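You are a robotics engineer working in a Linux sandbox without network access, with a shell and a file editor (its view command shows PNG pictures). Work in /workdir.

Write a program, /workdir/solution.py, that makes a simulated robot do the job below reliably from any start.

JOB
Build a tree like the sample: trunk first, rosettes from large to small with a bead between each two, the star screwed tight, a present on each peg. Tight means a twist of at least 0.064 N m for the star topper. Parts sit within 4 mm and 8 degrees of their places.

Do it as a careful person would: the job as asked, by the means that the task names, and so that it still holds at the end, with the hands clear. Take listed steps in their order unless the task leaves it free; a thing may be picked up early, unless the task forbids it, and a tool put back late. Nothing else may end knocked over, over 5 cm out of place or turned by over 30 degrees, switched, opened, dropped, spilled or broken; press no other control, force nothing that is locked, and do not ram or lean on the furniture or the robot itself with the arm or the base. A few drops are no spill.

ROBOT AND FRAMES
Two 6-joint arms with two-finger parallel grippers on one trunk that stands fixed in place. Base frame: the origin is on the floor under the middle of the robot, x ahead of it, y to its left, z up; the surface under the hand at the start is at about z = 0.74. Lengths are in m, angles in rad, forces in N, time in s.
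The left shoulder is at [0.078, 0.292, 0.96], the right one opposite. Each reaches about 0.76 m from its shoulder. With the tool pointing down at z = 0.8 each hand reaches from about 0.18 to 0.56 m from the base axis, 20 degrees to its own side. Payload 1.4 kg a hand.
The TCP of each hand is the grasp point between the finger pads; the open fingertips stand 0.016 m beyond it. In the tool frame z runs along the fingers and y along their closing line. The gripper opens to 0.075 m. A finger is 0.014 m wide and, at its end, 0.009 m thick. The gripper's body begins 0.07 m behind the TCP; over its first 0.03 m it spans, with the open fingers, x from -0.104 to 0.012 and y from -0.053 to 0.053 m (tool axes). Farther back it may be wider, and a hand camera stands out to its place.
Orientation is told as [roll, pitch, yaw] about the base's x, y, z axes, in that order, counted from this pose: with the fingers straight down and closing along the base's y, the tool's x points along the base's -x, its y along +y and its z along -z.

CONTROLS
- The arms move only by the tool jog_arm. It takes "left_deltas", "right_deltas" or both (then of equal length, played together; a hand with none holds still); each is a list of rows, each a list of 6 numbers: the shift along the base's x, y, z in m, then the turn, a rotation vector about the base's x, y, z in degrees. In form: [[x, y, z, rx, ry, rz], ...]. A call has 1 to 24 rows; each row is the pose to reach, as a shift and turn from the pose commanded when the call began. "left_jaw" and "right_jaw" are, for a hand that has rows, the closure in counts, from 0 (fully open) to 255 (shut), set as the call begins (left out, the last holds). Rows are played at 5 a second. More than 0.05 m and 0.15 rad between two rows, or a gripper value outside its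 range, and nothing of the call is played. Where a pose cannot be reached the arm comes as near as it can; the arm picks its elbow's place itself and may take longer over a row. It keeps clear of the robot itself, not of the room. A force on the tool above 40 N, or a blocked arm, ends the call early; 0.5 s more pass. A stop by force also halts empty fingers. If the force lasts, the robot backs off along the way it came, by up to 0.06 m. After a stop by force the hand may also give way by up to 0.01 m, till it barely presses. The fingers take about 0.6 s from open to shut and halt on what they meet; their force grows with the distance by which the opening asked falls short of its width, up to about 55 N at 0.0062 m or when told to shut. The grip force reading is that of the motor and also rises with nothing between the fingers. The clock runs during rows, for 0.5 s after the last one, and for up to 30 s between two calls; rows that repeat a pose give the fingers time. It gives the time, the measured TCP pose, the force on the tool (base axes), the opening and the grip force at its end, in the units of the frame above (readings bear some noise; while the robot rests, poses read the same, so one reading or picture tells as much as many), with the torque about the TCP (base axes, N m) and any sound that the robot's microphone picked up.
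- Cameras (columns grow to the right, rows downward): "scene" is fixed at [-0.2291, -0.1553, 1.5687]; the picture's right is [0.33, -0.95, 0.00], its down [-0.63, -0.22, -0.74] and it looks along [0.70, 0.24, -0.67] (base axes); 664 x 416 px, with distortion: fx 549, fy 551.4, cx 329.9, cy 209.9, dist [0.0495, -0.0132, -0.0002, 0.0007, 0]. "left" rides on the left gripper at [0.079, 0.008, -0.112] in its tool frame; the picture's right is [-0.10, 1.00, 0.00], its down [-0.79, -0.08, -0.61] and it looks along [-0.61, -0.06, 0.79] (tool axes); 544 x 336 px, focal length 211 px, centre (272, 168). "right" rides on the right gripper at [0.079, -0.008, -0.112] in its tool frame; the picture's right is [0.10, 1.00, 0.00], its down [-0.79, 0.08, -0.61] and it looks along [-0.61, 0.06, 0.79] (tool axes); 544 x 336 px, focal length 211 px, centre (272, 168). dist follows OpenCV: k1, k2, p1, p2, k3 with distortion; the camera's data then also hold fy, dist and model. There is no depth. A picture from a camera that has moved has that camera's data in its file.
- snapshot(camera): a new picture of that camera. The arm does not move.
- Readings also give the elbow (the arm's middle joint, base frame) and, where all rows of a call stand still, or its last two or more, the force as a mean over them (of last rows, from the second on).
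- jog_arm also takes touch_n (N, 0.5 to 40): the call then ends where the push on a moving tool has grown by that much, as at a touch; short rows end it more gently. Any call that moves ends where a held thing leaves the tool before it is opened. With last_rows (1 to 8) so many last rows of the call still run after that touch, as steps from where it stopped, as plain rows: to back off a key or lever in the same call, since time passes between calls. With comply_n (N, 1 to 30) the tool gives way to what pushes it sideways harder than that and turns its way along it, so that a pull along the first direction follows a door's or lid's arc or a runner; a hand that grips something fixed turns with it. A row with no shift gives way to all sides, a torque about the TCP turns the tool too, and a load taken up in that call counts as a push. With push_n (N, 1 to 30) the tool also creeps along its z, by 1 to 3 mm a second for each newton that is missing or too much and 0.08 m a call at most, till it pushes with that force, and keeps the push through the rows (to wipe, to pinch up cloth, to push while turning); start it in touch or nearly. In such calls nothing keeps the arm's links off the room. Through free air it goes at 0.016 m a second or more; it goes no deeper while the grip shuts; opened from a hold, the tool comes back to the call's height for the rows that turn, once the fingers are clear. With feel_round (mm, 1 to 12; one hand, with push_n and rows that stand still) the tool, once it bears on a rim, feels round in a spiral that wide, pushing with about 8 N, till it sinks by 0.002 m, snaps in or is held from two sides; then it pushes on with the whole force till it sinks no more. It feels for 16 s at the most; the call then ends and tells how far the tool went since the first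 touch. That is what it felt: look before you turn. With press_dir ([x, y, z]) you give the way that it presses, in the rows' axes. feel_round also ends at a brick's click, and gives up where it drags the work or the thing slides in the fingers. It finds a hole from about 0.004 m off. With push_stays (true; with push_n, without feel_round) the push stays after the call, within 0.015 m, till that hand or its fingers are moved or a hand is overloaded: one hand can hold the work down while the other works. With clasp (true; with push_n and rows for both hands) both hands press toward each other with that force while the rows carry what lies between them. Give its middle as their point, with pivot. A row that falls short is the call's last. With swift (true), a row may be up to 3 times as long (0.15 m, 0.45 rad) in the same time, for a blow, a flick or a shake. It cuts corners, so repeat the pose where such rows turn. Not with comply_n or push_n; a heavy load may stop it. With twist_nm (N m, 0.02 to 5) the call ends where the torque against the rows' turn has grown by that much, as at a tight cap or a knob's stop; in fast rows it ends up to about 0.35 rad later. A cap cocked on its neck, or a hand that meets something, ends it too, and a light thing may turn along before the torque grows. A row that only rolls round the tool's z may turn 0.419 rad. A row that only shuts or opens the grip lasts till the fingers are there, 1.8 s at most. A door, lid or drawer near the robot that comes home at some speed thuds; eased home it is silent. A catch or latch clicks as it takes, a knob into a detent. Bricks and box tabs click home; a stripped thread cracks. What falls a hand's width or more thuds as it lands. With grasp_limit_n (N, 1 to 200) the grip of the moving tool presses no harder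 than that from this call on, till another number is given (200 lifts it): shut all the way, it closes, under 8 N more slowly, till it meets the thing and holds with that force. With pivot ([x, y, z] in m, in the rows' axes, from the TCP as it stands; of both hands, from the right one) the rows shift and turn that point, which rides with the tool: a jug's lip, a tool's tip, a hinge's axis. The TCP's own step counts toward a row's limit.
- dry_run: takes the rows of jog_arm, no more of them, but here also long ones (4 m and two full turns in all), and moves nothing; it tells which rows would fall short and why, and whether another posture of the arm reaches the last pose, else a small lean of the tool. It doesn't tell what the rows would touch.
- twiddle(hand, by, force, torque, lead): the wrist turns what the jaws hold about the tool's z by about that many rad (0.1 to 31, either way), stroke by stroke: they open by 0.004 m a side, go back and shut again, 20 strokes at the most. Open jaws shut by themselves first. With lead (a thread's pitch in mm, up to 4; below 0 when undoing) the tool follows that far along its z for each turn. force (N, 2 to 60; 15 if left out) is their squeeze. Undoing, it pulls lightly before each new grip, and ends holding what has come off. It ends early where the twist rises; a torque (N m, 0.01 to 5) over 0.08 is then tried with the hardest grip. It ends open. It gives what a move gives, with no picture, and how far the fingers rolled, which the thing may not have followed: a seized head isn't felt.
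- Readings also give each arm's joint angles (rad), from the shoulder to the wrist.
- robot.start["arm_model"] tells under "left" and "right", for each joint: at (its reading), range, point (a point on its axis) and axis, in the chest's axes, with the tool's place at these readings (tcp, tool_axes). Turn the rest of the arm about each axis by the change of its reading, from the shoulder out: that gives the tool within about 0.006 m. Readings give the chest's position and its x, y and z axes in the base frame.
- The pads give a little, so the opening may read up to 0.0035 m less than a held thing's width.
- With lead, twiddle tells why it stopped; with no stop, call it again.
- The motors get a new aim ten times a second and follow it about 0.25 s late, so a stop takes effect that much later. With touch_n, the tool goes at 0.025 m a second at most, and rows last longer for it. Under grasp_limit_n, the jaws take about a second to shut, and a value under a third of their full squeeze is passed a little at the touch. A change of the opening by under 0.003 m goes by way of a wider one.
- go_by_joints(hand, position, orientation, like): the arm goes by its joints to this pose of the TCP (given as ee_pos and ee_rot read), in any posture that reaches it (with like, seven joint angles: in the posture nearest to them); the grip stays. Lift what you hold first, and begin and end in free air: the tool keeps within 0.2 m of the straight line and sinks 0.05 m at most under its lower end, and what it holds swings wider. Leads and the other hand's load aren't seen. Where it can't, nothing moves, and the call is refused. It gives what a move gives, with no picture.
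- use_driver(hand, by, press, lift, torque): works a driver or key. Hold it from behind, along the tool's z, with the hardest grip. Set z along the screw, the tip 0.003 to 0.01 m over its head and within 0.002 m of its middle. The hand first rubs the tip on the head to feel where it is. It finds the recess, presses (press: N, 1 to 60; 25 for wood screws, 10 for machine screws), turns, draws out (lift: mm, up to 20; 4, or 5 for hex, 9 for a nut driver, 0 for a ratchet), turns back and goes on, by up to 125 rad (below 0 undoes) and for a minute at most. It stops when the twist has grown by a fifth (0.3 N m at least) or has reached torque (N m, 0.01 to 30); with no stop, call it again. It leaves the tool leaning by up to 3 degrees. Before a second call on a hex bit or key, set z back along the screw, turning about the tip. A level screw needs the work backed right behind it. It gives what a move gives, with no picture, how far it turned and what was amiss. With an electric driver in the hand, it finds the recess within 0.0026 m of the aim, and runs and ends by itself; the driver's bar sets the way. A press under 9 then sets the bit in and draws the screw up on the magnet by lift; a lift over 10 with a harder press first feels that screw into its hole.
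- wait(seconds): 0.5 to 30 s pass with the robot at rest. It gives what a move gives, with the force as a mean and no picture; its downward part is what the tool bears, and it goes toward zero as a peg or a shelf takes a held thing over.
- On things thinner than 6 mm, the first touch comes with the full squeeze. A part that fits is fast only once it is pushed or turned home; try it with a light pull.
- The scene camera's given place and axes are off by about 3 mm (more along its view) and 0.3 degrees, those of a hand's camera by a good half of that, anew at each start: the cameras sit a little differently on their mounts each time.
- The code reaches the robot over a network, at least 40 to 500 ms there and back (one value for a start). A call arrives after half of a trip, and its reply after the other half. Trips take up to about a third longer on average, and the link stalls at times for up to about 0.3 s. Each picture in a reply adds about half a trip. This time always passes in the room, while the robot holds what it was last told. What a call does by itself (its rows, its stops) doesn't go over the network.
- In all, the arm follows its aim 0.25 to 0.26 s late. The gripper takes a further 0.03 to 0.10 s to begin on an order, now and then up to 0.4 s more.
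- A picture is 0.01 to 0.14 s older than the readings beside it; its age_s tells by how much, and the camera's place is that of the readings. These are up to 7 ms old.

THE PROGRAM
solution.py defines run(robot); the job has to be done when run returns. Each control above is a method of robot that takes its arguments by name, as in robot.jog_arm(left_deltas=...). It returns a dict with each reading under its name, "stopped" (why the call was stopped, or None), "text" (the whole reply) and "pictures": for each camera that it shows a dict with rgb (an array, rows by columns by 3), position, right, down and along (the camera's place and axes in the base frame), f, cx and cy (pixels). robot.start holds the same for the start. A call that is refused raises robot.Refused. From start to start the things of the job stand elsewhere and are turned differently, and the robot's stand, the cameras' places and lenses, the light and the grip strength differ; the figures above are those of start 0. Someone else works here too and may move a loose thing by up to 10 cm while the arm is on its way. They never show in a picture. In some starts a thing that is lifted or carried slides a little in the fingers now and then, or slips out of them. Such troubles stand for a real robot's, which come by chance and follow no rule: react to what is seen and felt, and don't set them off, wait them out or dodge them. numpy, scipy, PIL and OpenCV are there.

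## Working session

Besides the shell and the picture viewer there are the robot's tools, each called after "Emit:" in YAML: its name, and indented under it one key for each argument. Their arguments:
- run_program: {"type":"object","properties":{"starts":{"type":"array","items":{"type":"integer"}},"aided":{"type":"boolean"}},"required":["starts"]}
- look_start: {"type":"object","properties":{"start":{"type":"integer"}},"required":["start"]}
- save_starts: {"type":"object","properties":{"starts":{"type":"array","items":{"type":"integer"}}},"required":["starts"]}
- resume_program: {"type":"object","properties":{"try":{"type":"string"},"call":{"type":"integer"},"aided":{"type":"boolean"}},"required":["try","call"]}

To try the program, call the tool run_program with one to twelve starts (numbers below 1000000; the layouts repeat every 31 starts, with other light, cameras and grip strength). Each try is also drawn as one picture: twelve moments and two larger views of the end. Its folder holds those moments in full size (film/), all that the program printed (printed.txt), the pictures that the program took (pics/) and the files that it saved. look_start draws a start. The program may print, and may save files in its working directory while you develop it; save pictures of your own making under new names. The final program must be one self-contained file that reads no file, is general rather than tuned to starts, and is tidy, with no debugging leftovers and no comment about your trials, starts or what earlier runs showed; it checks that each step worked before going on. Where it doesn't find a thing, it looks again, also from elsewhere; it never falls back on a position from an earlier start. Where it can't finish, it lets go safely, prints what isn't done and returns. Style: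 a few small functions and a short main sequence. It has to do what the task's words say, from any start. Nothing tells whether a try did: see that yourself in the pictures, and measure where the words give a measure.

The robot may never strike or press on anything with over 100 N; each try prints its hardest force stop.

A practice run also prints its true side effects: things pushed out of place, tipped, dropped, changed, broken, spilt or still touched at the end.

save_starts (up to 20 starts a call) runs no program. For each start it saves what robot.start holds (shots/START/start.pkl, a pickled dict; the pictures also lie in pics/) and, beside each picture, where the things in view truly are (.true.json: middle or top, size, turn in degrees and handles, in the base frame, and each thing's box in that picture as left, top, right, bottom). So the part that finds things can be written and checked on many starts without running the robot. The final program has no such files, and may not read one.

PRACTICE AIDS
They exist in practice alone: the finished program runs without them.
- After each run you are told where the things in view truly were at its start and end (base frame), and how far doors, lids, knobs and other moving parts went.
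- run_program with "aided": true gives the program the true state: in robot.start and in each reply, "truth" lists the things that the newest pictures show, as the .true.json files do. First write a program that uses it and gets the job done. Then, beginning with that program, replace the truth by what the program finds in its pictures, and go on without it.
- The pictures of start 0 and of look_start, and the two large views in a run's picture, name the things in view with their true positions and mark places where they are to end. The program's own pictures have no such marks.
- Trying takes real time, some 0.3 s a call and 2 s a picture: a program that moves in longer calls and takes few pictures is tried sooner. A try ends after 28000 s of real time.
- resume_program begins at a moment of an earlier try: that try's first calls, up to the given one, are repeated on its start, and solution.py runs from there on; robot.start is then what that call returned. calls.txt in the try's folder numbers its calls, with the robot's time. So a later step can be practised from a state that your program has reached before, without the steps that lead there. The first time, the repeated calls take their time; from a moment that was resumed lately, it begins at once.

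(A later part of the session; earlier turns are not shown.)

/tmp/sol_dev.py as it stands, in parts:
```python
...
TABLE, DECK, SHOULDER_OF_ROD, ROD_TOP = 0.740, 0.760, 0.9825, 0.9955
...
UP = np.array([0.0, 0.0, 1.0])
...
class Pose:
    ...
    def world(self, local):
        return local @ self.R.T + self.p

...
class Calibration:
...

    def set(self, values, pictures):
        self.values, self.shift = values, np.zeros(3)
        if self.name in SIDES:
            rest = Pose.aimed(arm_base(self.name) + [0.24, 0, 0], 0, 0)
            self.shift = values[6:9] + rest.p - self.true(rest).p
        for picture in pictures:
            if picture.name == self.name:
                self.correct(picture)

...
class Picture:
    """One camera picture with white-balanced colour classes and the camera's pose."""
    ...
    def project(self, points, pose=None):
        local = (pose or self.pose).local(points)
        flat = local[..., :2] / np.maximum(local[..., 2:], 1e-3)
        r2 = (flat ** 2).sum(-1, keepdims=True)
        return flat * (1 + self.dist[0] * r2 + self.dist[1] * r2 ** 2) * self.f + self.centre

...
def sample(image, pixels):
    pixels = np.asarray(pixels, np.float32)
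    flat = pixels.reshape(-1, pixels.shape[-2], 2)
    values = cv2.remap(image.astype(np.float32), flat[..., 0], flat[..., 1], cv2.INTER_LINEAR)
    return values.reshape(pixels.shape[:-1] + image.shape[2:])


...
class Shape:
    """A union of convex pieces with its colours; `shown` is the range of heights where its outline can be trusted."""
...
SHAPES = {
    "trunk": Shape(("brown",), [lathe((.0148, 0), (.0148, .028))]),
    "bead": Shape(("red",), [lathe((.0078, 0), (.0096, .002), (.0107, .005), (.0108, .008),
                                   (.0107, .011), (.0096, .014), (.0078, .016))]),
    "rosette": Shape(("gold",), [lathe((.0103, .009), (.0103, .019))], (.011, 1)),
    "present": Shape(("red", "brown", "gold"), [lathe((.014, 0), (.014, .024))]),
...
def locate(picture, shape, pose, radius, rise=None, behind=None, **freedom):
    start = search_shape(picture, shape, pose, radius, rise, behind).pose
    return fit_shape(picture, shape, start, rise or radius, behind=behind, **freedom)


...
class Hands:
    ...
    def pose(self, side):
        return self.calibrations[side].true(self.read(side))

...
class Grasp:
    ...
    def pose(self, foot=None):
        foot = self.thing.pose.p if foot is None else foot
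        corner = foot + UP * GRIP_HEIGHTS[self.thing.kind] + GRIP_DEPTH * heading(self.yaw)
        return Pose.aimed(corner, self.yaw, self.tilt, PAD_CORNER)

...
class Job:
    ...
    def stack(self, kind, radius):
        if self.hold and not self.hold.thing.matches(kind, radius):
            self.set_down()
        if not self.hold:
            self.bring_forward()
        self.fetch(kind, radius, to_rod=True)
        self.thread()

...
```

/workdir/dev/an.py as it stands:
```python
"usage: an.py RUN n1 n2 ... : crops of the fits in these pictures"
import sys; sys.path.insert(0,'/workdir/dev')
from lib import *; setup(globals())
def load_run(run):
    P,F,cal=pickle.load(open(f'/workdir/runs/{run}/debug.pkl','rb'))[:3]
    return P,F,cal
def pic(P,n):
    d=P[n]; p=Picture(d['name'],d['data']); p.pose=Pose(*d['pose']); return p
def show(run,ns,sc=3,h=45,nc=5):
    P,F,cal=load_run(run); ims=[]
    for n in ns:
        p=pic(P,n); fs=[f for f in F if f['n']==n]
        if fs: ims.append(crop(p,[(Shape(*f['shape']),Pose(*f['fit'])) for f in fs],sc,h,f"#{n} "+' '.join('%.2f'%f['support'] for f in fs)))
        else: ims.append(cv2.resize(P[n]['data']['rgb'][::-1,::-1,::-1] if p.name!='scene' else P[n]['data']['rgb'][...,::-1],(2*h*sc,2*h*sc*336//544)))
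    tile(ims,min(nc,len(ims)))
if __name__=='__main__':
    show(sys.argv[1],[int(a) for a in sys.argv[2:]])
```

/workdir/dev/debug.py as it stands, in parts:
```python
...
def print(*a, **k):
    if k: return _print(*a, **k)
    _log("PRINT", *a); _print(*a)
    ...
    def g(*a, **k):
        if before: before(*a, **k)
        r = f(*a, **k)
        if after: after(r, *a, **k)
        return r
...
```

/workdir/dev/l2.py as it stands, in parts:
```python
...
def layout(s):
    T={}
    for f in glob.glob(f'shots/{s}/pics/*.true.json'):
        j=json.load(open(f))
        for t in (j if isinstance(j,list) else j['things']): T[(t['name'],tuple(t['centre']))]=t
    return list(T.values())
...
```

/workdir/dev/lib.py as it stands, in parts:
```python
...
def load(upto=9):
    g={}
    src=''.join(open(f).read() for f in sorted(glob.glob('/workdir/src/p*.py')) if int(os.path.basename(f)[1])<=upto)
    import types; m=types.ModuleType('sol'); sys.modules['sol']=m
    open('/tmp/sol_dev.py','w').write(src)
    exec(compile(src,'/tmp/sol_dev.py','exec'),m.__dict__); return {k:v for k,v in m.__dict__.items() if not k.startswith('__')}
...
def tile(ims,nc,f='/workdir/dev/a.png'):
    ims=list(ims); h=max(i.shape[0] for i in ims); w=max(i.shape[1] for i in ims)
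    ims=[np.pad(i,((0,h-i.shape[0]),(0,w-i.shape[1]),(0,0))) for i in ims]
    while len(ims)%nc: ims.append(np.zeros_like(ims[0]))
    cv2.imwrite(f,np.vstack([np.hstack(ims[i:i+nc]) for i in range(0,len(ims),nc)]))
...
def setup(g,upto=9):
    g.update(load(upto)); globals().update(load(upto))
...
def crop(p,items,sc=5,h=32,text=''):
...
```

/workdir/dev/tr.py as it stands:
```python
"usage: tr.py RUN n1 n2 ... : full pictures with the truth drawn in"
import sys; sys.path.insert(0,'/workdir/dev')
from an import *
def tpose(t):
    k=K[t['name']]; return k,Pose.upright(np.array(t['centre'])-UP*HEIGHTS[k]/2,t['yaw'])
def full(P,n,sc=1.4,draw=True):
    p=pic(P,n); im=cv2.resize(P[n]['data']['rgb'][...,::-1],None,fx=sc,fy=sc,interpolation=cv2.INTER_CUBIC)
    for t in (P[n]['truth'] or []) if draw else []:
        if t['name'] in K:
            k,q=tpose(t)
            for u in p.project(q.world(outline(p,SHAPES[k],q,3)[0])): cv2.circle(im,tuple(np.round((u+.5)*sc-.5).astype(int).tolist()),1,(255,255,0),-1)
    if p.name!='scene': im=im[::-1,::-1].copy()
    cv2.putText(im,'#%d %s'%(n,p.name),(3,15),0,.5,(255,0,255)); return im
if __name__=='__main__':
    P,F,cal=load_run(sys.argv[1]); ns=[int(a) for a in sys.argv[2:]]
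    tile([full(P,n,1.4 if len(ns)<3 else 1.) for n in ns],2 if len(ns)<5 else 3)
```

```bash
cd /workdir; cat dev/lib.py dev/l2.py | head -70; cat > dev/w1.py <<'E'
import sys; sys.path.insert(0,'/workdir/dev')
from lib import *; setup(globals())
from l2 import layout
for n in range(31):
    T=layout(n); s=pickle.load(open(f'/workdir/shots/{n}/start.pkl','rb'))
    st=[t for t in T if t['name']=='tree stand'][0]; ys=[t['centre'][1] for t in T if t['name'] in K]; xs=[t['centre'][0] for t in T if t['name'] in K]
    print(n,np.round(st['centre'][:2],2),round(st['yaw']),'parts y %.2f %.2f x %.2f %.2f'%(min(ys),max(ys),min(xs),max(xs)),'L',np.round(s['left_ee_pos'],2),'R',np.round(s['right_ee_pos'],2),sorted({t['name'] for t in T if t['name'] not in K}-{'tree stand','sample tree'}))
E
python dev/w1.py
```

```text
import glob,pickle,sys,os
def load(upto=9):
    g={}
    src=''.join(open(f).read() for f in sorted(glob.glob('/workdir/src/p*.py')) if int(os.path.basename(f)[1])<=upto)
    import types; m=types.ModuleType('sol'); sys.modules['sol']=m
    open('/tmp/sol_dev.py','w').write(src)
    exec(compile(src,'/tmp/sol_dev.py','exec'),m.__dict__); return {k:v for k,v in m.__dict__.items() if not k.startswith('__')}
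import numpy as np,cv2
np.set_printoptions(precision=4,suppress=True,linewidth=200)
def tile(ims,nc,f='/workdir/dev/a.png'):
    ims=list(ims); h=max(i.shape[0] for i in ims); w=max(i.shape[1] for i in ims)
    ims=[np.pad(i,((0,h-i.shape[0]),(0,w-i.shape[1]),(0,0))) for i in ims]
    while len(ims)%nc: ims.append(np.zeros_like(ims[0]))
    cv2.imwrite(f,np.vstack([np.hstack(ims[i:i+nc]) for i in range(0,len(ims),nc)]))
K={'tree trunk':'trunk','spacer bead':'bead','paper rosette':'rosette','round present':'present','star topper':'star'}
def setup(g,upto=9):
    g.update(load(upto)); globals().update(load(upto))
def readpose(st,h): return Pose(np.array(st[h+'_ee_pos']),Rotation.from_euler('xyz',st[h+'_ee_rot']).as_matrix()@TOOL_DOWN)
def crop(p,items,sc=5,h=32,text=''):
    "items: list of (shape,pose); crop round the first"
    px=[p.project(pose.world(outline(p,shape,pose)[0])) for shape,pose in items]
    c=np.round(px[0].mean(0) if len(px[0]) else p.project(items[0][1].p)).astype(int); c=np.clip(c,0,np.array(p.light.shape[::-1]))
    im=np.pad((255*p.linear[:,:,::-1]**(1/2.2)).astype(np.uint8),((h,h),(h,h),(0,0)))[c[1]:c[1]+2*h,c[0]:c[0]+2*h]
    im=cv2.resize(im,None,fx=sc,fy=sc,interpolation=cv2.INTER_CUBIC)
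    for u in (np.vstack(px)-c+h+.5)*sc-.5: cv2.circle(im,tuple(np.round(u).astype(int).tolist()),1,(255,255,0),-1)
    if p.name!='scene': im=im[::-1,::-1].copy()
    cv2.putText(im,text,(3,15),0,.5,(255,0,255)); return im
from lib import *
import json
setup(globals(),1)
def layout(s):
    T={}
    for f in glob.glob(f'shots/{s}/pics/*.true.json'):
        j=json.load(open(f))
        for t in (j if isinstance(j,list) else j['things']): T[(t['name'],tuple(t['centre']))]=t
    return list(T.values())
if __name__=='__main__':
  for s in range(31):
    T=layout(s); st=[t for t in T if t['name']=='tree stand']; sm=[t for t in T if t['name']=='sample tree']; P=[t for t in T if t['name'] in K]
    c=np.array([t['centre'][:2] for t in P]); o=''
    if st:
        S=Pose.upright(st[0]['centre'],wrap(st[0]['yaw']-90,180)); L=S.local(np.array([t['centre'] for t in P]))
        o=f"stand {st[0]['centre'][:2]} {wrap(st[0]['yaw']-90,180):.0f} local x {L[:,0].min():.2f} {L[:,0].max():.2f} y {L[:,1].min():.2f} {L[:,1].max():.2f}"
        if sm: o+=f" sample {S.local(np.array(sm[0]['centre']))[:2].round(2)} near {np.linalg.norm(c-sm[0]['centre'][:2],axis=1).min():.2f}"
    print(s,len(P),c.min(0),c.max(0),o)
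0 [0.49 0.07] -88 parts y -0.29 0.49 x 0.33 0.64 L [0.28 0.18 1.03] R [ 0.28 -0.44  1.01] []
1 [ 0.54 -0.09] -100 parts y -0.48 0.30 x 0.38 0.71 L [0.26 0.08 0.99] R [ 0.35 -0.19  0.96] []
2 [ 0.53 -0.01] 90 parts y -0.36 0.36 x 0.37 0.69 L [0.26 0.46 1.02] R [ 0.32 -0.1   0.97] []
3 [0.51 0.06] -89 parts y -0.28 0.43 x 0.39 0.69 L [0.32 0.23 0.96] R [ 0.29 -0.43  1.  ] []
4 [ 0.46 -0.08] -83 parts y -0.52 0.28 x 0.34 0.65 L [0.26 0.08 1.  ] R [ 0.33 -0.21  0.96] []
5 [0.61 0.01] -86 parts y -0.36 0.37 x 0.43 0.73 L [0.32 0.11 0.99] R [ 0.26 -0.46  1.01] []
6 [ 0.56 -0.11] -91 parts y -0.43 0.27 x 0.40 0.72 L [0.27 0.03 1.  ] R [ 0.33 -0.21  0.96] []
7 [0.47 0.08] -89 parts y -0.32 0.42 x 0.33 0.65 L [0.35 0.25 0.96] R [ 0.27 -0.05  0.96] []
8 [ 0.52 -0.1 ] -90 parts y -0.48 0.28 x 0.38 0.65 L [0.27 0.05 0.96] R [ 0.33 -0.28  1.  ] []
9 [0.54 0.02] -90 parts y -0.39 0.42 x 0.40 0.69 L [0.3  0.15 0.99] R [ 0.27 -0.45  1.  ] []
10 [ 0.41 -0.07] -91 parts y -0.47 0.28 x 0.28 0.60 L [0.26 0.08 1.02] R [ 0.34 -0.2   0.96] []
11 [ 0.5  -0.12] -89 parts y -0.47 0.27 x 0.33 0.67 L [0.26 0.07 1.01] R [ 0.32 -0.24  1.  ] []
12 [0.47 0.08] -84 parts y -0.37 0.48 x 0.34 0.70 L [0.34 0.2  0.96] R [ 0.27 -0.05  1.01] []
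13 [ 0.54 -0.11] -92 parts y -0.40 0.26 x 0.38 0.67 L [0.27 0.04 0.96] R [ 0.32 -0.23  0.96] []
14 [ 0.55 -0.05] -92 parts y -0.42 0.28 x 0.38 0.71 L [0.26 0.07 0.99] R [ 0.3  -0.14  0.96] []
15 [ 0.47 -0.05] -79 parts y -0.43 0.30 x 0.33 0.64 L [0.26 0.09 1.  ] R [ 0.3  -0.15  0.96] []
16 [0.45 0.02] -85 parts y -0.39 0.41 x 0.28 0.59 L [0.31 0.13 0.96] R [ 0.26 -0.1   1.01] []
17 [ 0.47 -0.07] -96 parts y -0.43 0.31 x 0.34 0.67 L [0.27 0.06 0.96] R [ 0.32 -0.22  1.01] []
18 [ 0.56 -0.09] -94 parts y -0.54 0.30 x 0.39 0.71 L [0.32 0.09 0.96] R [ 0.31 -0.25  1.01] []
19 [ 0.54 -0.08] 78 parts y -0.47 0.26 x 0.38 0.69 L [0.26 0.08 1.02] R [ 0.31 -0.25  1.  ] []
20 [0.48 0.05] -83 parts y -0.32 0.42 x 0.34 0.68 L [0.34 0.21 0.96] R [ 0.28 -0.43  0.96] []
21 [ 0.54 -0.08] -86 parts y -0.49 0.28 x 0.38 0.67 L [0.27 0.05 0.96] R [ 0.29 -0.17  1.01] []
22 [ 0.51 -0.06] -91 parts y -0.41 0.30 x 0.35 0.66 L [0.27 0.05 0.96] R [ 0.33 -0.21  0.96] []
23 [ 0.52 -0.1 ] -93 parts y -0.44 0.25 x 0.33 0.65 L [0.27 0.03 0.97] R [ 0.36 -0.27  0.96] []
24 [ 0.52 -0.09] -79 parts y -0.56 0.29 x 0.38 0.71 L [0.27 0.04 0.96] R [ 0.32 -0.23  0.96] []
25 [ 0.53 -0.04] -76 parts y -0.34 0.38 x 0.36 0.69 L [0.26 0.08 0.99] R [ 0.34 -0.2   0.96] []
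26 [ 0.44 -0.05] -94 parts y -0.42 0.31 x 0.27 0.60 L [0.26 0.06 1.01] R [ 0.33 -0.22  1.01] []
27 [ 0.46 -0.09] -90 parts y -0.41 0.30 x 0.26 0.61 L [0.27 0.03 0.96] R [ 0.3  -0.26  0.96] []
28 [ 0.51 -0.07] -87 parts y -0.47 0.27 x 0.34 0.67 L [0.27 0.03 0.96] R [ 0.34 -0.2   0.96] []
29 [ 0.52 -0.12] -91 parts y -0.53 0.27 x 0.38 0.68 L [0.27 0.02 0.96] R [ 0.27 -0.19  1.03] []
30 [0.51 0.03] 86 parts y -0.35 0.38 x 0.33 0.65 L [0.3  0.14 1.  ] R [ 0.31 -0.12  0.99] []
```

```bash
cd /workdir; cat > dev/w2.py <<'E'
import sys; sys.path.insert(0,'/workdir/dev')
from lib import *; setup(globals())
from l2 import layout
ims=[]
for n in [int(a) for a in sys.argv[1:]]:
    T=layout(n); s=pickle.load(open(f'/workdir/shots/{n}/start.pkl','rb'))
    st=[t for t in T if t['name']=='tree stand'][0]
    p=Picture('scene',s['pictures']['scene']); rgb=s['pictures']['scene']['rgb']
    ys=st['centre'][1]+np.linspace(.8,-.8,400); xs=np.linspace(1.1,.1,250)
    G=np.stack([*np.meshgrid(xs,ys,indexing='ij'),np.full((250,400),TABLE)],-1)
    im=sample(rgb,p.project(G))[...,::-1].astype(np.uint8).copy()
    for d in (.5,.55,-.5,-.55):
        u=int((.8-d)/1.6*399); cv2.line(im,(u,0),(u,20),(0,0,255),1); cv2.line(im,(u,230),(u,250),(0,0,255),1)
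    cv2.putText(im,'%d y%.2f'%(n,st['centre'][1]),(150,15),0,.5,(255,0,255)); ims.append(im)
tile(ims,4)
E
python dev/w2.py 0 1 2 3 4 6 7 8 9 10 11 12 13 18 23 29
```

```text
(no output)
```

View /workdir/dev/a.png

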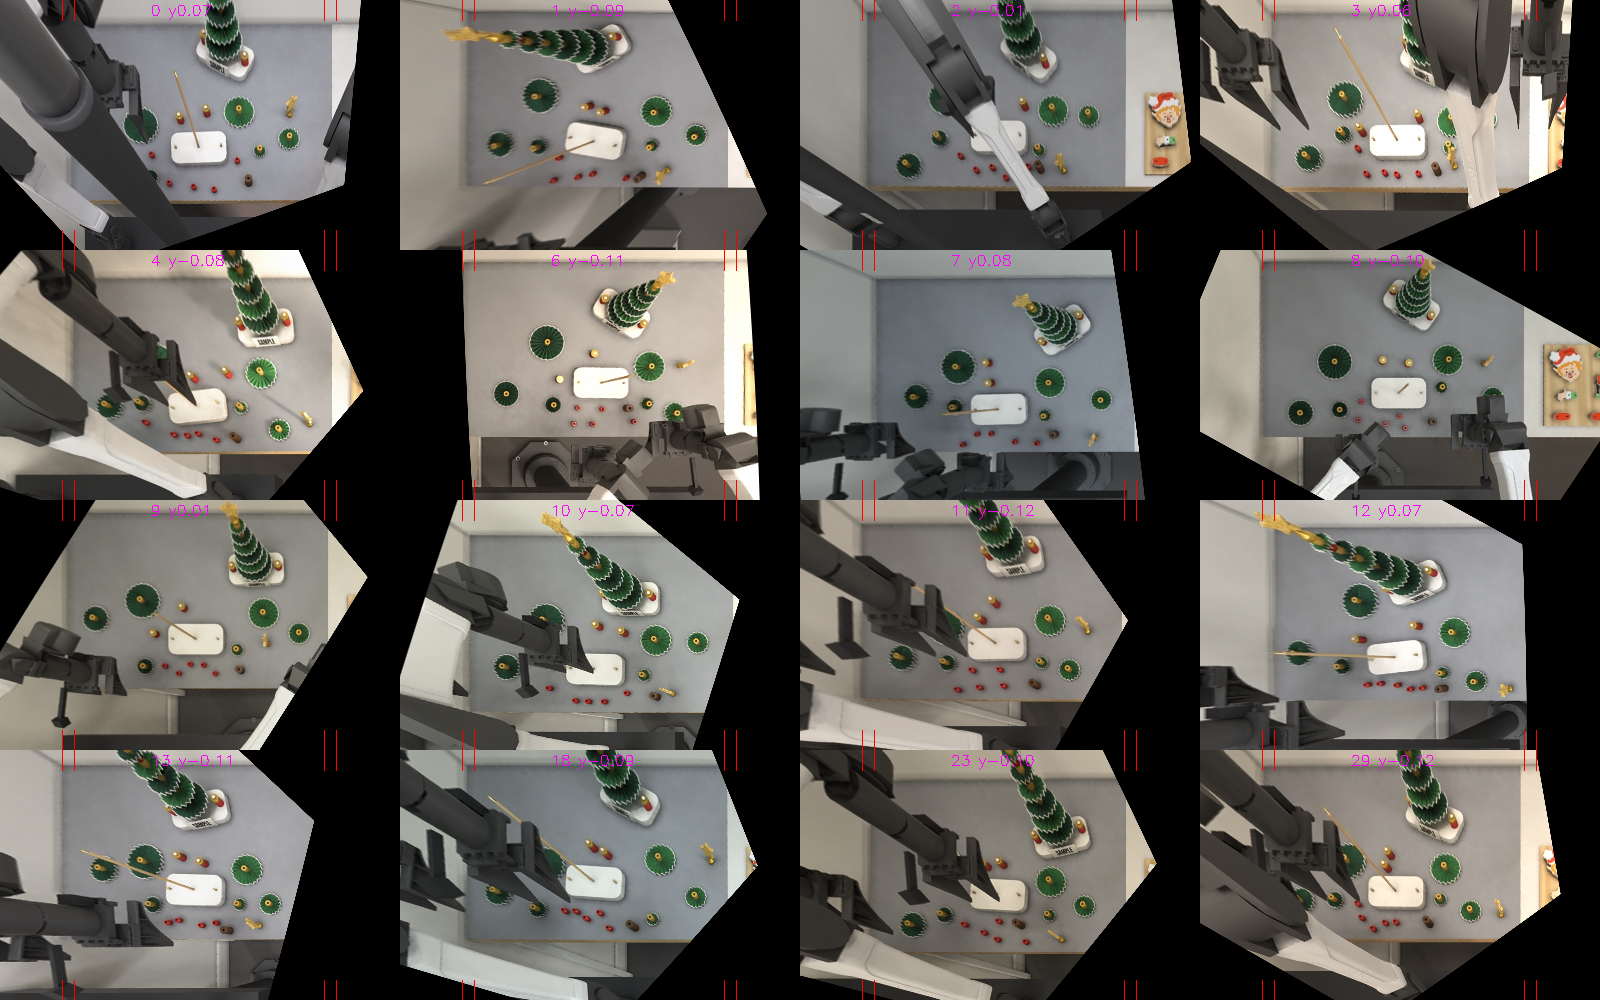

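```bash
cd /workdir; grep -n "PRINT\|SURVEY" runs/017_start6/log.txt | cut -c1-420 | head -30; grep -n "PRINT\|SURVEY" runs/017_start18/log.txt | cut -c1-200 | head -30; grep -h "locate.*gold" runs/017_start*/log.txt | awk '$7<0.55' | head -30; python dev/an.py 017_start6 14 15
```

```text
79:  21.1 SURVEY [561.7, -104.0, 995.5] yaw 89.0 [('be', 11, 462, -15), ('be', 11, 457, -112), ('ro', 51, 518, 267), ('ro', 68, 721, 105), ('be', 11, 400, 0), ('ro', 33, 475, 81), ('ro', 61, 625, -302), ('st', 25, 629, -423), ('tr', 15, 462, -213), ('be', 11, 398, -74), ('be', 11, 408, -238), ('ro', 43, 443, -403), ('pr', 14, 575, 58)]
144: 128.9 PRINT Trouble: the right camera does not show the rosette over its pin.
223: 152.4 SURVEY [562.8, -104.1, 995.5] yaw 88.5 [('be', 11, 457, -113), ('ro', 51, 518, 267), ('be', 11, 462, -15), ('ro', 33, 474, 81), ('st', 25, 629, -423), ('be', 11, 408, -239), ('ro', 43, 443, -404), ('ro', 61, 626, -303), ('be', 11, 400, 0), ('be', 11, 399, -74), ('pr', 14, 575, 58), ('ro', 25, 476, -293), ('be', 11, 668, -78)]
233: 174.0 PRINT Trouble: the right camera does not show the rosette over its pin.
244: 193.5 PRINT Trouble: the left arm stopped: stopped in row 5 (left hand): the arm was blocked (forearm on something outside); the commanded pose is now the measured one.
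323: 215.5 SURVEY [562.1, -104.4, 995.5] yaw 89.0 [('be', 11, 457, -113), ('ro', 52, 518, 266), ('be', 11, 462, -15), ('ro', 34, 475, 81), ('st', 25, 630, -423), ('be', 11, 408, -239), ('ro', 43, 442, -404), ('be', 11, 400, 0), ('ro', 61, 626, -303), ('be', 11, 398, -74), ('pr', 14, 575, 58), ('ro', 25, 476, -292)]
339: 236.8 PRINT Trouble: the right camera does not show the rosette over its pin.
418: 260.9 SURVEY [562.8, -103.9, 995.5] yaw 89.0 [('be', 11, 457, -112), ('ro', 52, 518, 267), ('ro', 33, 474, 82), ('be', 11, 408, -239), ('ro', 43, 443, -404), ('ro', 61, 626, -303), ('be', 11, 399, -74), ('be', 11, 400, 1), ('be', 11, 462, -15), ('st', 25, 629, -424), ('pr', 14, 575, 59), ('ro', 25, 476, -293), ('be', 11, 665, -79)]
433: 301.5 PRINT Trouble: the bead is not where it was.
437: 309.9 PRINT Trouble: the right arm has no free way.
442: 318.8 PRINT Not done: the rosette (140 mm), the bead (22 mm), the rosette (122 mm), the bead (22 mm), the rosette (104 mm), the bead (22 mm), the rosette (86 mm), the bead (22 mm), the rosette (68 mm), the bead (22 mm), the rosette (52 mm), the star, the first present, the second present
178:  26.4 SURVEY [558.8, -90.6, 995.5] yaw 86.5 [('be', 11, 420, -50), ('be', 11, 450, 33), ('be', 11, 449, -11), ('be', 11, 442, -104), ('ro', 33, 460, 144), ('st', 25, 647, -538), ('tr', 15, 388, -
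208: 110.5 PRINT Trouble: the present is not where it was.
342: 141.8 SURVEY [561.2, -89.5, 995.5] yaw 87.5 [('be', 11, 421, -49), ('be', 11, 450, 34), ('be', 11, 448, -10), ('be', 11, 442, -103), ('ro', 61, 655, -336), ('st', 25, 647, -538), ('tr', 15, 388, 
413: 253.5 PRINT Trouble: the right camera does not show the rosette over its pin.
547: 283.0 SURVEY [560.7, -89.4, 995.5] yaw 86.5 [('ro', 60, 655, -336), ('st', 25, 648, -538), ('be', 11, 421, -49), ('be', 11, 442, -103), ('be', 11, 449, -10), ('be', 11, 451, 34), ('be', 11, 382, 
557: 311.8 PRINT Trouble: the right camera does not show the rosette over its pin.
568: 335.4 PRINT Trouble: the left arm stopped: stopped in row 5 (left hand): the arm was blocked (forearm on something outside); the commanded pose is now the measured one.
702: 361.5 SURVEY [559.0, -90.0, 995.5] yaw 86.0 [('ro', 60, 655, -337), ('st', 25, 648, -538), ('be', 11, 420, -50), ('be', 11, 442, -103), ('be', 11, 448, -10), ('be', 11, 451, 34), ('ro', 34, 460, 
1420:1521.8 SURVEY [553.5, -87.1, 995.5] yaw 79.7 [('pr', 14, 522, -279), ('pr', 14, 677, -152)]
1541:1700.4 PRINT The tree is built.
 406.9    locate #53 right gold sup 0.50 [-3.9, 3.9, 0.9]
 582.9    locate #81 left gold sup 0.45 [-6.0, -2.1, 1.6]
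 584.5    locate #83 left gold sup 0.50 [-5.8, -2.3, 1.5]
 147.4    locate #14 left gold sup 0.32 [15.0, -7.6, 22.2]
 147.4    locate #15 left gold sup 0.41 [2.9, 0.4, 7.4]
 147.4    locate #15 left gold sup 0.43 [-0.3, -3.1, 5.3]
 415.4    locate #50 right gold sup 0.50 [-6.9, 6.9, -1.4]
 110.5    locate #9 right gold sup 0.00 [0.0, -0.0, 0.0]
 110.5    locate #10 right gold sup 0.00 [-0.0, 0.0, 0.0]
 110.5    locate #9 right gold sup 0.00 [0.0, -0.0, 0.0]
 110.5    locate #10 right gold sup 0.00 [-0.0, 0.0, 0.0]
 253.5    locate #28 right gold sup 0.38 [-3.3, 3.6, 0.9]
 311.8    locate #37 right gold sup 0.38 [-4.1, 4.1, -0.5]
 389.7    locate #50 right gold sup 0.44 [-3.6, 3.5, -1.6]
 522.7    locate #64 left gold sup 0.44 [-2.5, -1.5, 2.4]
 525.2    locate #66 left gold sup 0.44 [-2.8, -1.7, 1.4]
 861.5    locate #104 left gold sup 0.50 [-3.3, -1.3, 2.3]
 864.0    locate #106 left gold sup 0.42 [-3.6, -1.5, 2.5]
1648.2    locate #145 left gold sup 0.47 [-0.1, 0.2, -0.3]
 128.9    locate #15 right gold sup 0.38 [-4.1, 4.3, 0.8]
 174.0    locate #24 right gold sup 0.25 [-4.7, 5.0, 0.7]
 236.8    locate #39 right gold sup 0.38 [-4.1, 4.6, 0.8]
```

View /workdir/dev/a.png

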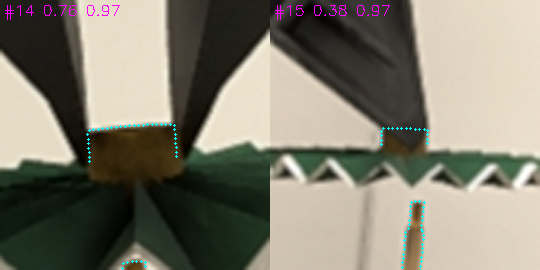

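```bash
cd /workdir; cat > dev/h1.py <<'E'
import sys; sys.path.insert(0,'/workdir/dev')
from an import *
ims=[]
for run,ns in (('017_start6',(15,24,39)),('017_start18',(28,37,50,64,66,104,106)),('017_start1',(53,81,83)),('017_start13',(50,))):
    P,F,cal=load_run(run)
    for n in ns:
        fs=[f for f in F if f['n']==n and f['shape'][0]==('gold',)]
        if not fs: continue
        f=fs[0]; p=pic(P,n); st=Pose(*f['start']); o=f'{run} {n}'
        for cols in (('gold',),('gold','brown'),('brass','brown')):
            sh=Shape(cols,SHAPES['rosette'].pieces,SHAPES['rosette'].shown); g=locate(p,sh,st,.012,.008,'dark'); o+=' | %.2f %s'%(g.support,((g.pose.p-st.p)*1e3).round(1))
        u=np.round(p.project(g.pose.world(UP*.0125))).astype(int)
        print(o, 'hue',p.hue[u[1],u[0]-9:u[0]+10:3].round(),'sat',p.saturation[u[1],u[0]-9:u[0]+10:3].round(1))
        ims.append(crop(p,[(sh,g.pose)],6,25,'%d'%n))
tile(ims,5)
E
python dev/h1.py
```

```text
017_start6 15 | 0.38 [-4.1  4.3  0.8] | 0.38 [-4.1  4.3  0.8] | 0.62 [-4.1  4.3  1. ] hue [ 67.  62. 119.  70.  73.  70.  18.] sat [0.  0.3 0.1 0.2 0.6 0.5 0. ]
017_start6 24 | 0.25 [-4.7  5.   0.7] | 0.25 [-4.7  5.   0.7] | 0.75 [-5.2  4.7 -5.4] hue [128. 108. 113. 127. 137. 144. 152.] sat [0.4 0.3 0.3 0.2 0.3 0.4 0.4]
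017_start6 39 | 0.38 [-4.1  4.6  0.8] | 0.38 [-4.1  4.6  0.8] | 0.62 [-4.1  4.5 -0.3] hue [-146.   66.   66.   68.   73.   71.  156.] sat [0.  0.3 0.3 0.4 0.7 0.6 0. ]
017_start18 28 | 0.38 [-3.3  3.6  0.9] | 0.38 [-3.3  3.6  0.9] | 0.75 [-3.3  3.6 -0.1] hue [-111.   64.   57.   69.   72.   72. -145.] sat [0.  0.5 0.3 0.5 0.7 0.7 0. ]
017_start18 37 | 0.38 [-4.1  4.1 -0.5] | 0.38 [-4.1  4.1 -0.5] | 0.62 [-4.1  4.1 -0.2] hue [  99.   64.   56.   67.   72.   68. -142.] sat [0.  0.3 0.  0.4 0.6 0.7 0. ]
017_start18 50 | 0.44 [-3.6  3.5 -1.6] | 0.62 [-3.5  3.4 -1.6] | 0.89 [-3.6  3.7 -0.1] hue [  97.   61.   71.   65.   72.   70. -148.] sat [0.  0.4 0.1 0.5 0.6 0.7 0. ]
017_start18 64 | 0.44 [-2.5 -1.5  2.4] | 0.44 [-2.5 -1.5  2.4] | 0.78 [-2.7 -1.6  1.1] hue [173.  68.  72.  78.  74.  67. -62.] sat [0.  0.3 0.6 0.4 0.5 0.5 0. ]
017_start18 66 | 0.44 [-2.8 -1.7  1.4] | 0.44 [-2.8 -1.7  1.4] | 0.78 [-2.9 -1.8  1.6] hue [165.  69.  74.  88.  69.  69. -90.] sat [0.  0.3 0.5 0.2 0.3 0.4 0. ]
017_start18 104 | 0.50 [-3.3 -1.3  2.3] | 0.50 [-3.3 -1.3  2.3] | 0.90 [-3.6 -1.3  1.6] hue [ 52.  72.  70.  81.  73.  67. -91.] sat [0.1 0.6 0.6 0.2 0.6 0.4 0. ]
017_start18 106 | 0.42 [-3.6 -1.5  2.5] | 0.42 [-3.6 -1.5  2.5] | 0.90 [-3.9 -1.4 -0.5] hue [ 66.  79.  77. 109.  86.  73. -97.] sat [0.  0.4 0.5 0.2 0.2 0.4 0. ]
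017_start1 53 | 0.50 [-3.9  3.9  0.9] | 0.50 [-3.9  3.9  0.9] | 0.62 [-3.9  3.9  0.9] hue [ -49.   58.   51.   70.   72.   71. -152.] sat [0.  0.3 0.2 0.5 1.  0.7 0. ]
017_start1 81 | 0.45 [-6.  -2.1  1.6] | 0.45 [-6.  -2.1  1.6] | 0.73 [-6.  -2.1  1.5] hue [  45.   70.   74.   70.   54.   63. -154.] sat [0.  0.7 0.9 0.8 0.2 0.4 0. ]
017_start1 83 | 0.50 [-5.8 -2.3  1.5] | 0.50 [-5.7 -2.3  1.5] | 0.60 [-5.8 -2.3  1.5] hue [  57.   69.   70.   73.   74.   49. -134.] sat [0.1 0.7 0.8 0.8 0.1 0.2 0. ]
017_start13 50 | 0.50 [-6.9  6.9 -1.4] | 0.50 [-6.9  6.9 -1.4] | 0.50 [-6.9  7.  -1.6] hue [-110.   64.   63.   70.   72.   73.  112.] sat [0.  0.2 0.1 0.4 0.8 0.6 0. ]
```

View /workdir/dev/a.png

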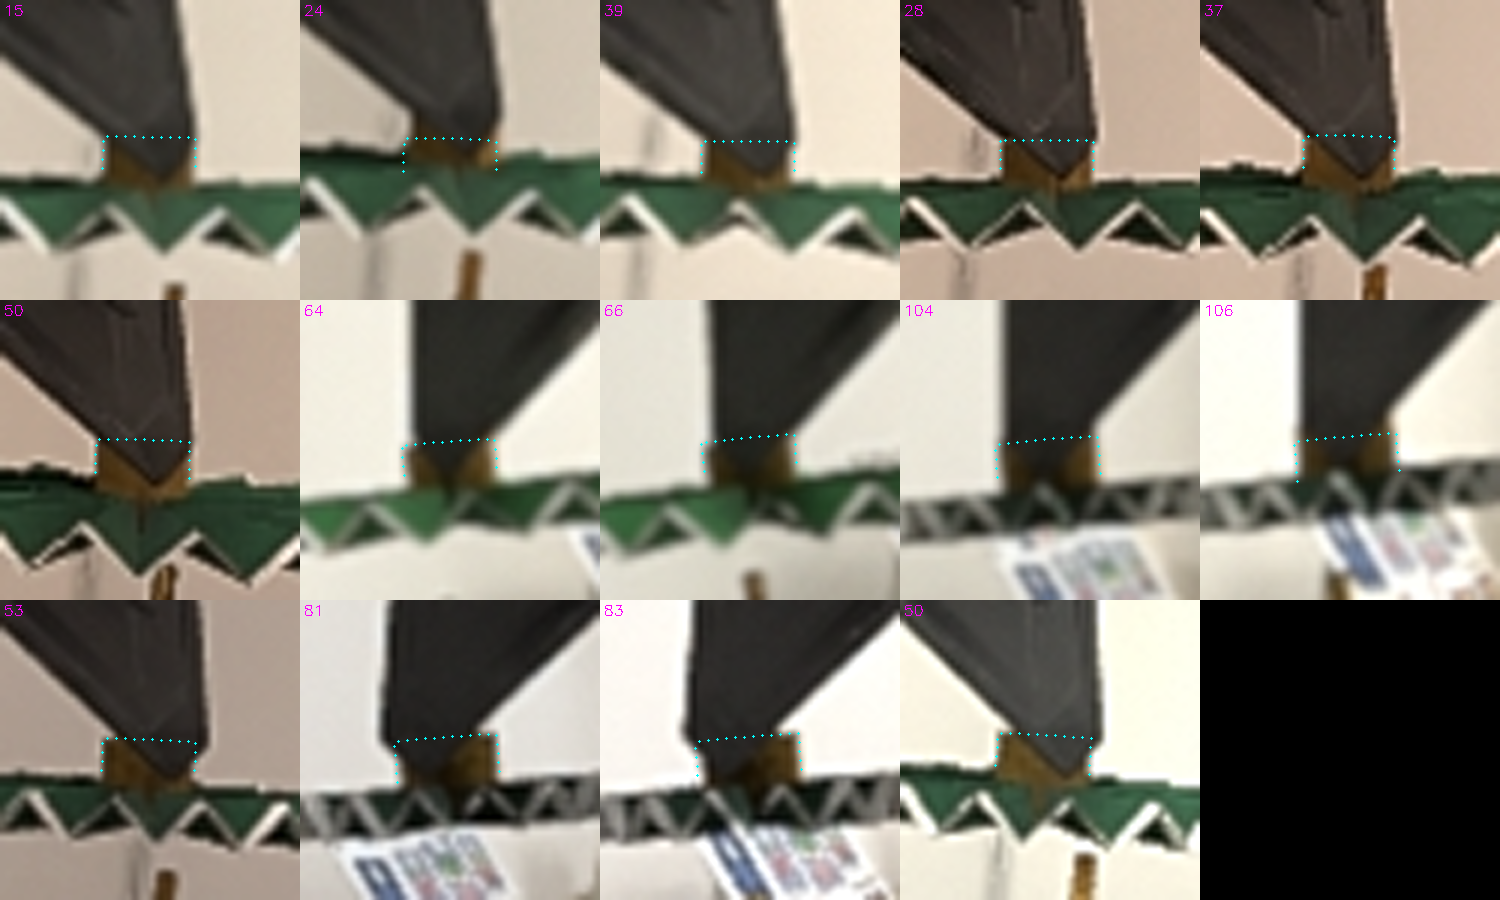

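```bash
cd /workdir; grep -n "SURVEY\|TAKE\|PRINT\|SET" runs/017_start9/log.txt | cut -c1-440 | head -12; grep -n -B7 -m1 "no free way" runs/017_start9/log.txt | cut -c1-170; python dev/tr.py 017_start6 0 1 2 3 4 6
```

```text
79:  25.7 SURVEY [532.3, 14.2, 995.5] yaw 90.5 [('be', 11, 435, 41), ('be', 11, 432, -11), ('be', 11, 428, 141), ('be', 11, 398, -57), ('ro', 50, 615, 415), ('ro', 26, 493, -143), ('ro', 67, 686, 231), ('ro', 43, 559, -388), ('tr', 15, 412, -157), ('be', 11, 399, 86), ('ro', 33, 427, 222), ('pr', 14, 555, 179), ('st', 25, 518, -264), ('pr', 14, 657, 68), ('ro', 61, 638, -248)]
88:  67.0 TAKE trunk r15 left yaw+0 tilt 47 gap 22 [409.4, -162.4, 742.4] call 25
135: 123.3 TAKE rosette r67 left yaw-0 tilt 50 gap 17 [691.9, 230.6, 737.4] call 60
177: 183.2 TAKE bead r11 left yaw+0 tilt 47 gap 16 [436.1, 35.9, 737.8] call 93
219: 232.7 TAKE rosette r61 right yaw+30 tilt 47 gap 6 [644.5, -245.4, 737.8] call 123
229: 248.7 PRINT Trouble: the right arm has no free way.
233: 256.0 PRINT Trouble: the right arm has no free way.
237: 263.3 PRINT Trouble: the right arm has no free way.
241: 270.9 PRINT Trouble: the right arm has no free way.
245: 278.4 PRINT Trouble: the right arm has no free way.
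249: 285.4 PRINT Trouble: the right arm has no free way.
250: 285.4 PRINT Trouble: there is no free place on the table.
222- 237.2       play 126 r at [646.1, -243.6, 749.9] yt 35 47 lag [-0.2, 0.7, -0.0] w 42.9 F [3.3, 0.2, -0.7] Tz 0.03 
223- 240.7       play 127 r at [646.9, -243.9, 749.5] yt 35 48 lag [0.7, 0.3, -0.5] w 19.5 F [0.4, -0.4, 0.3] Tz -0.01 
224- 242.1       play 128 r at [631.7, -252.1, 766.3] yt 35 47 lag [-2.2, 0.8, -6.7] w 19.5 F [0.6, 1.0, -0.4] Tz 0.0 
225- 242.1 took; width 19.5 foot-corner [-2.4, -1.7, -11.8]
226- 245.4       play 129 l at [332.0, 380.3, 1003.7] yt 15 30 lag [-2.2, -0.8, -0.3] w 33.7 F [-0.5, 0.6, -2.1] Tz 0.03 
227- 246.9       play 130 l at [332.0, 380.3, 1003.8] yt 15 30 lag [-2.2, -0.8, -0.2] w 33.7 F [0.3, 0.2, -0.2] Tz 0.03 
228- 248.7       play 131 l at [333.0, 380.9, 1002.6] yt 15 30 lag [-1.1, -0.2, -1.4] w 33.7 F [0.0, 0.0, -0.7] Tz -0.02 
229: 248.7 PRINT Trouble: the right arm has no free way.
```

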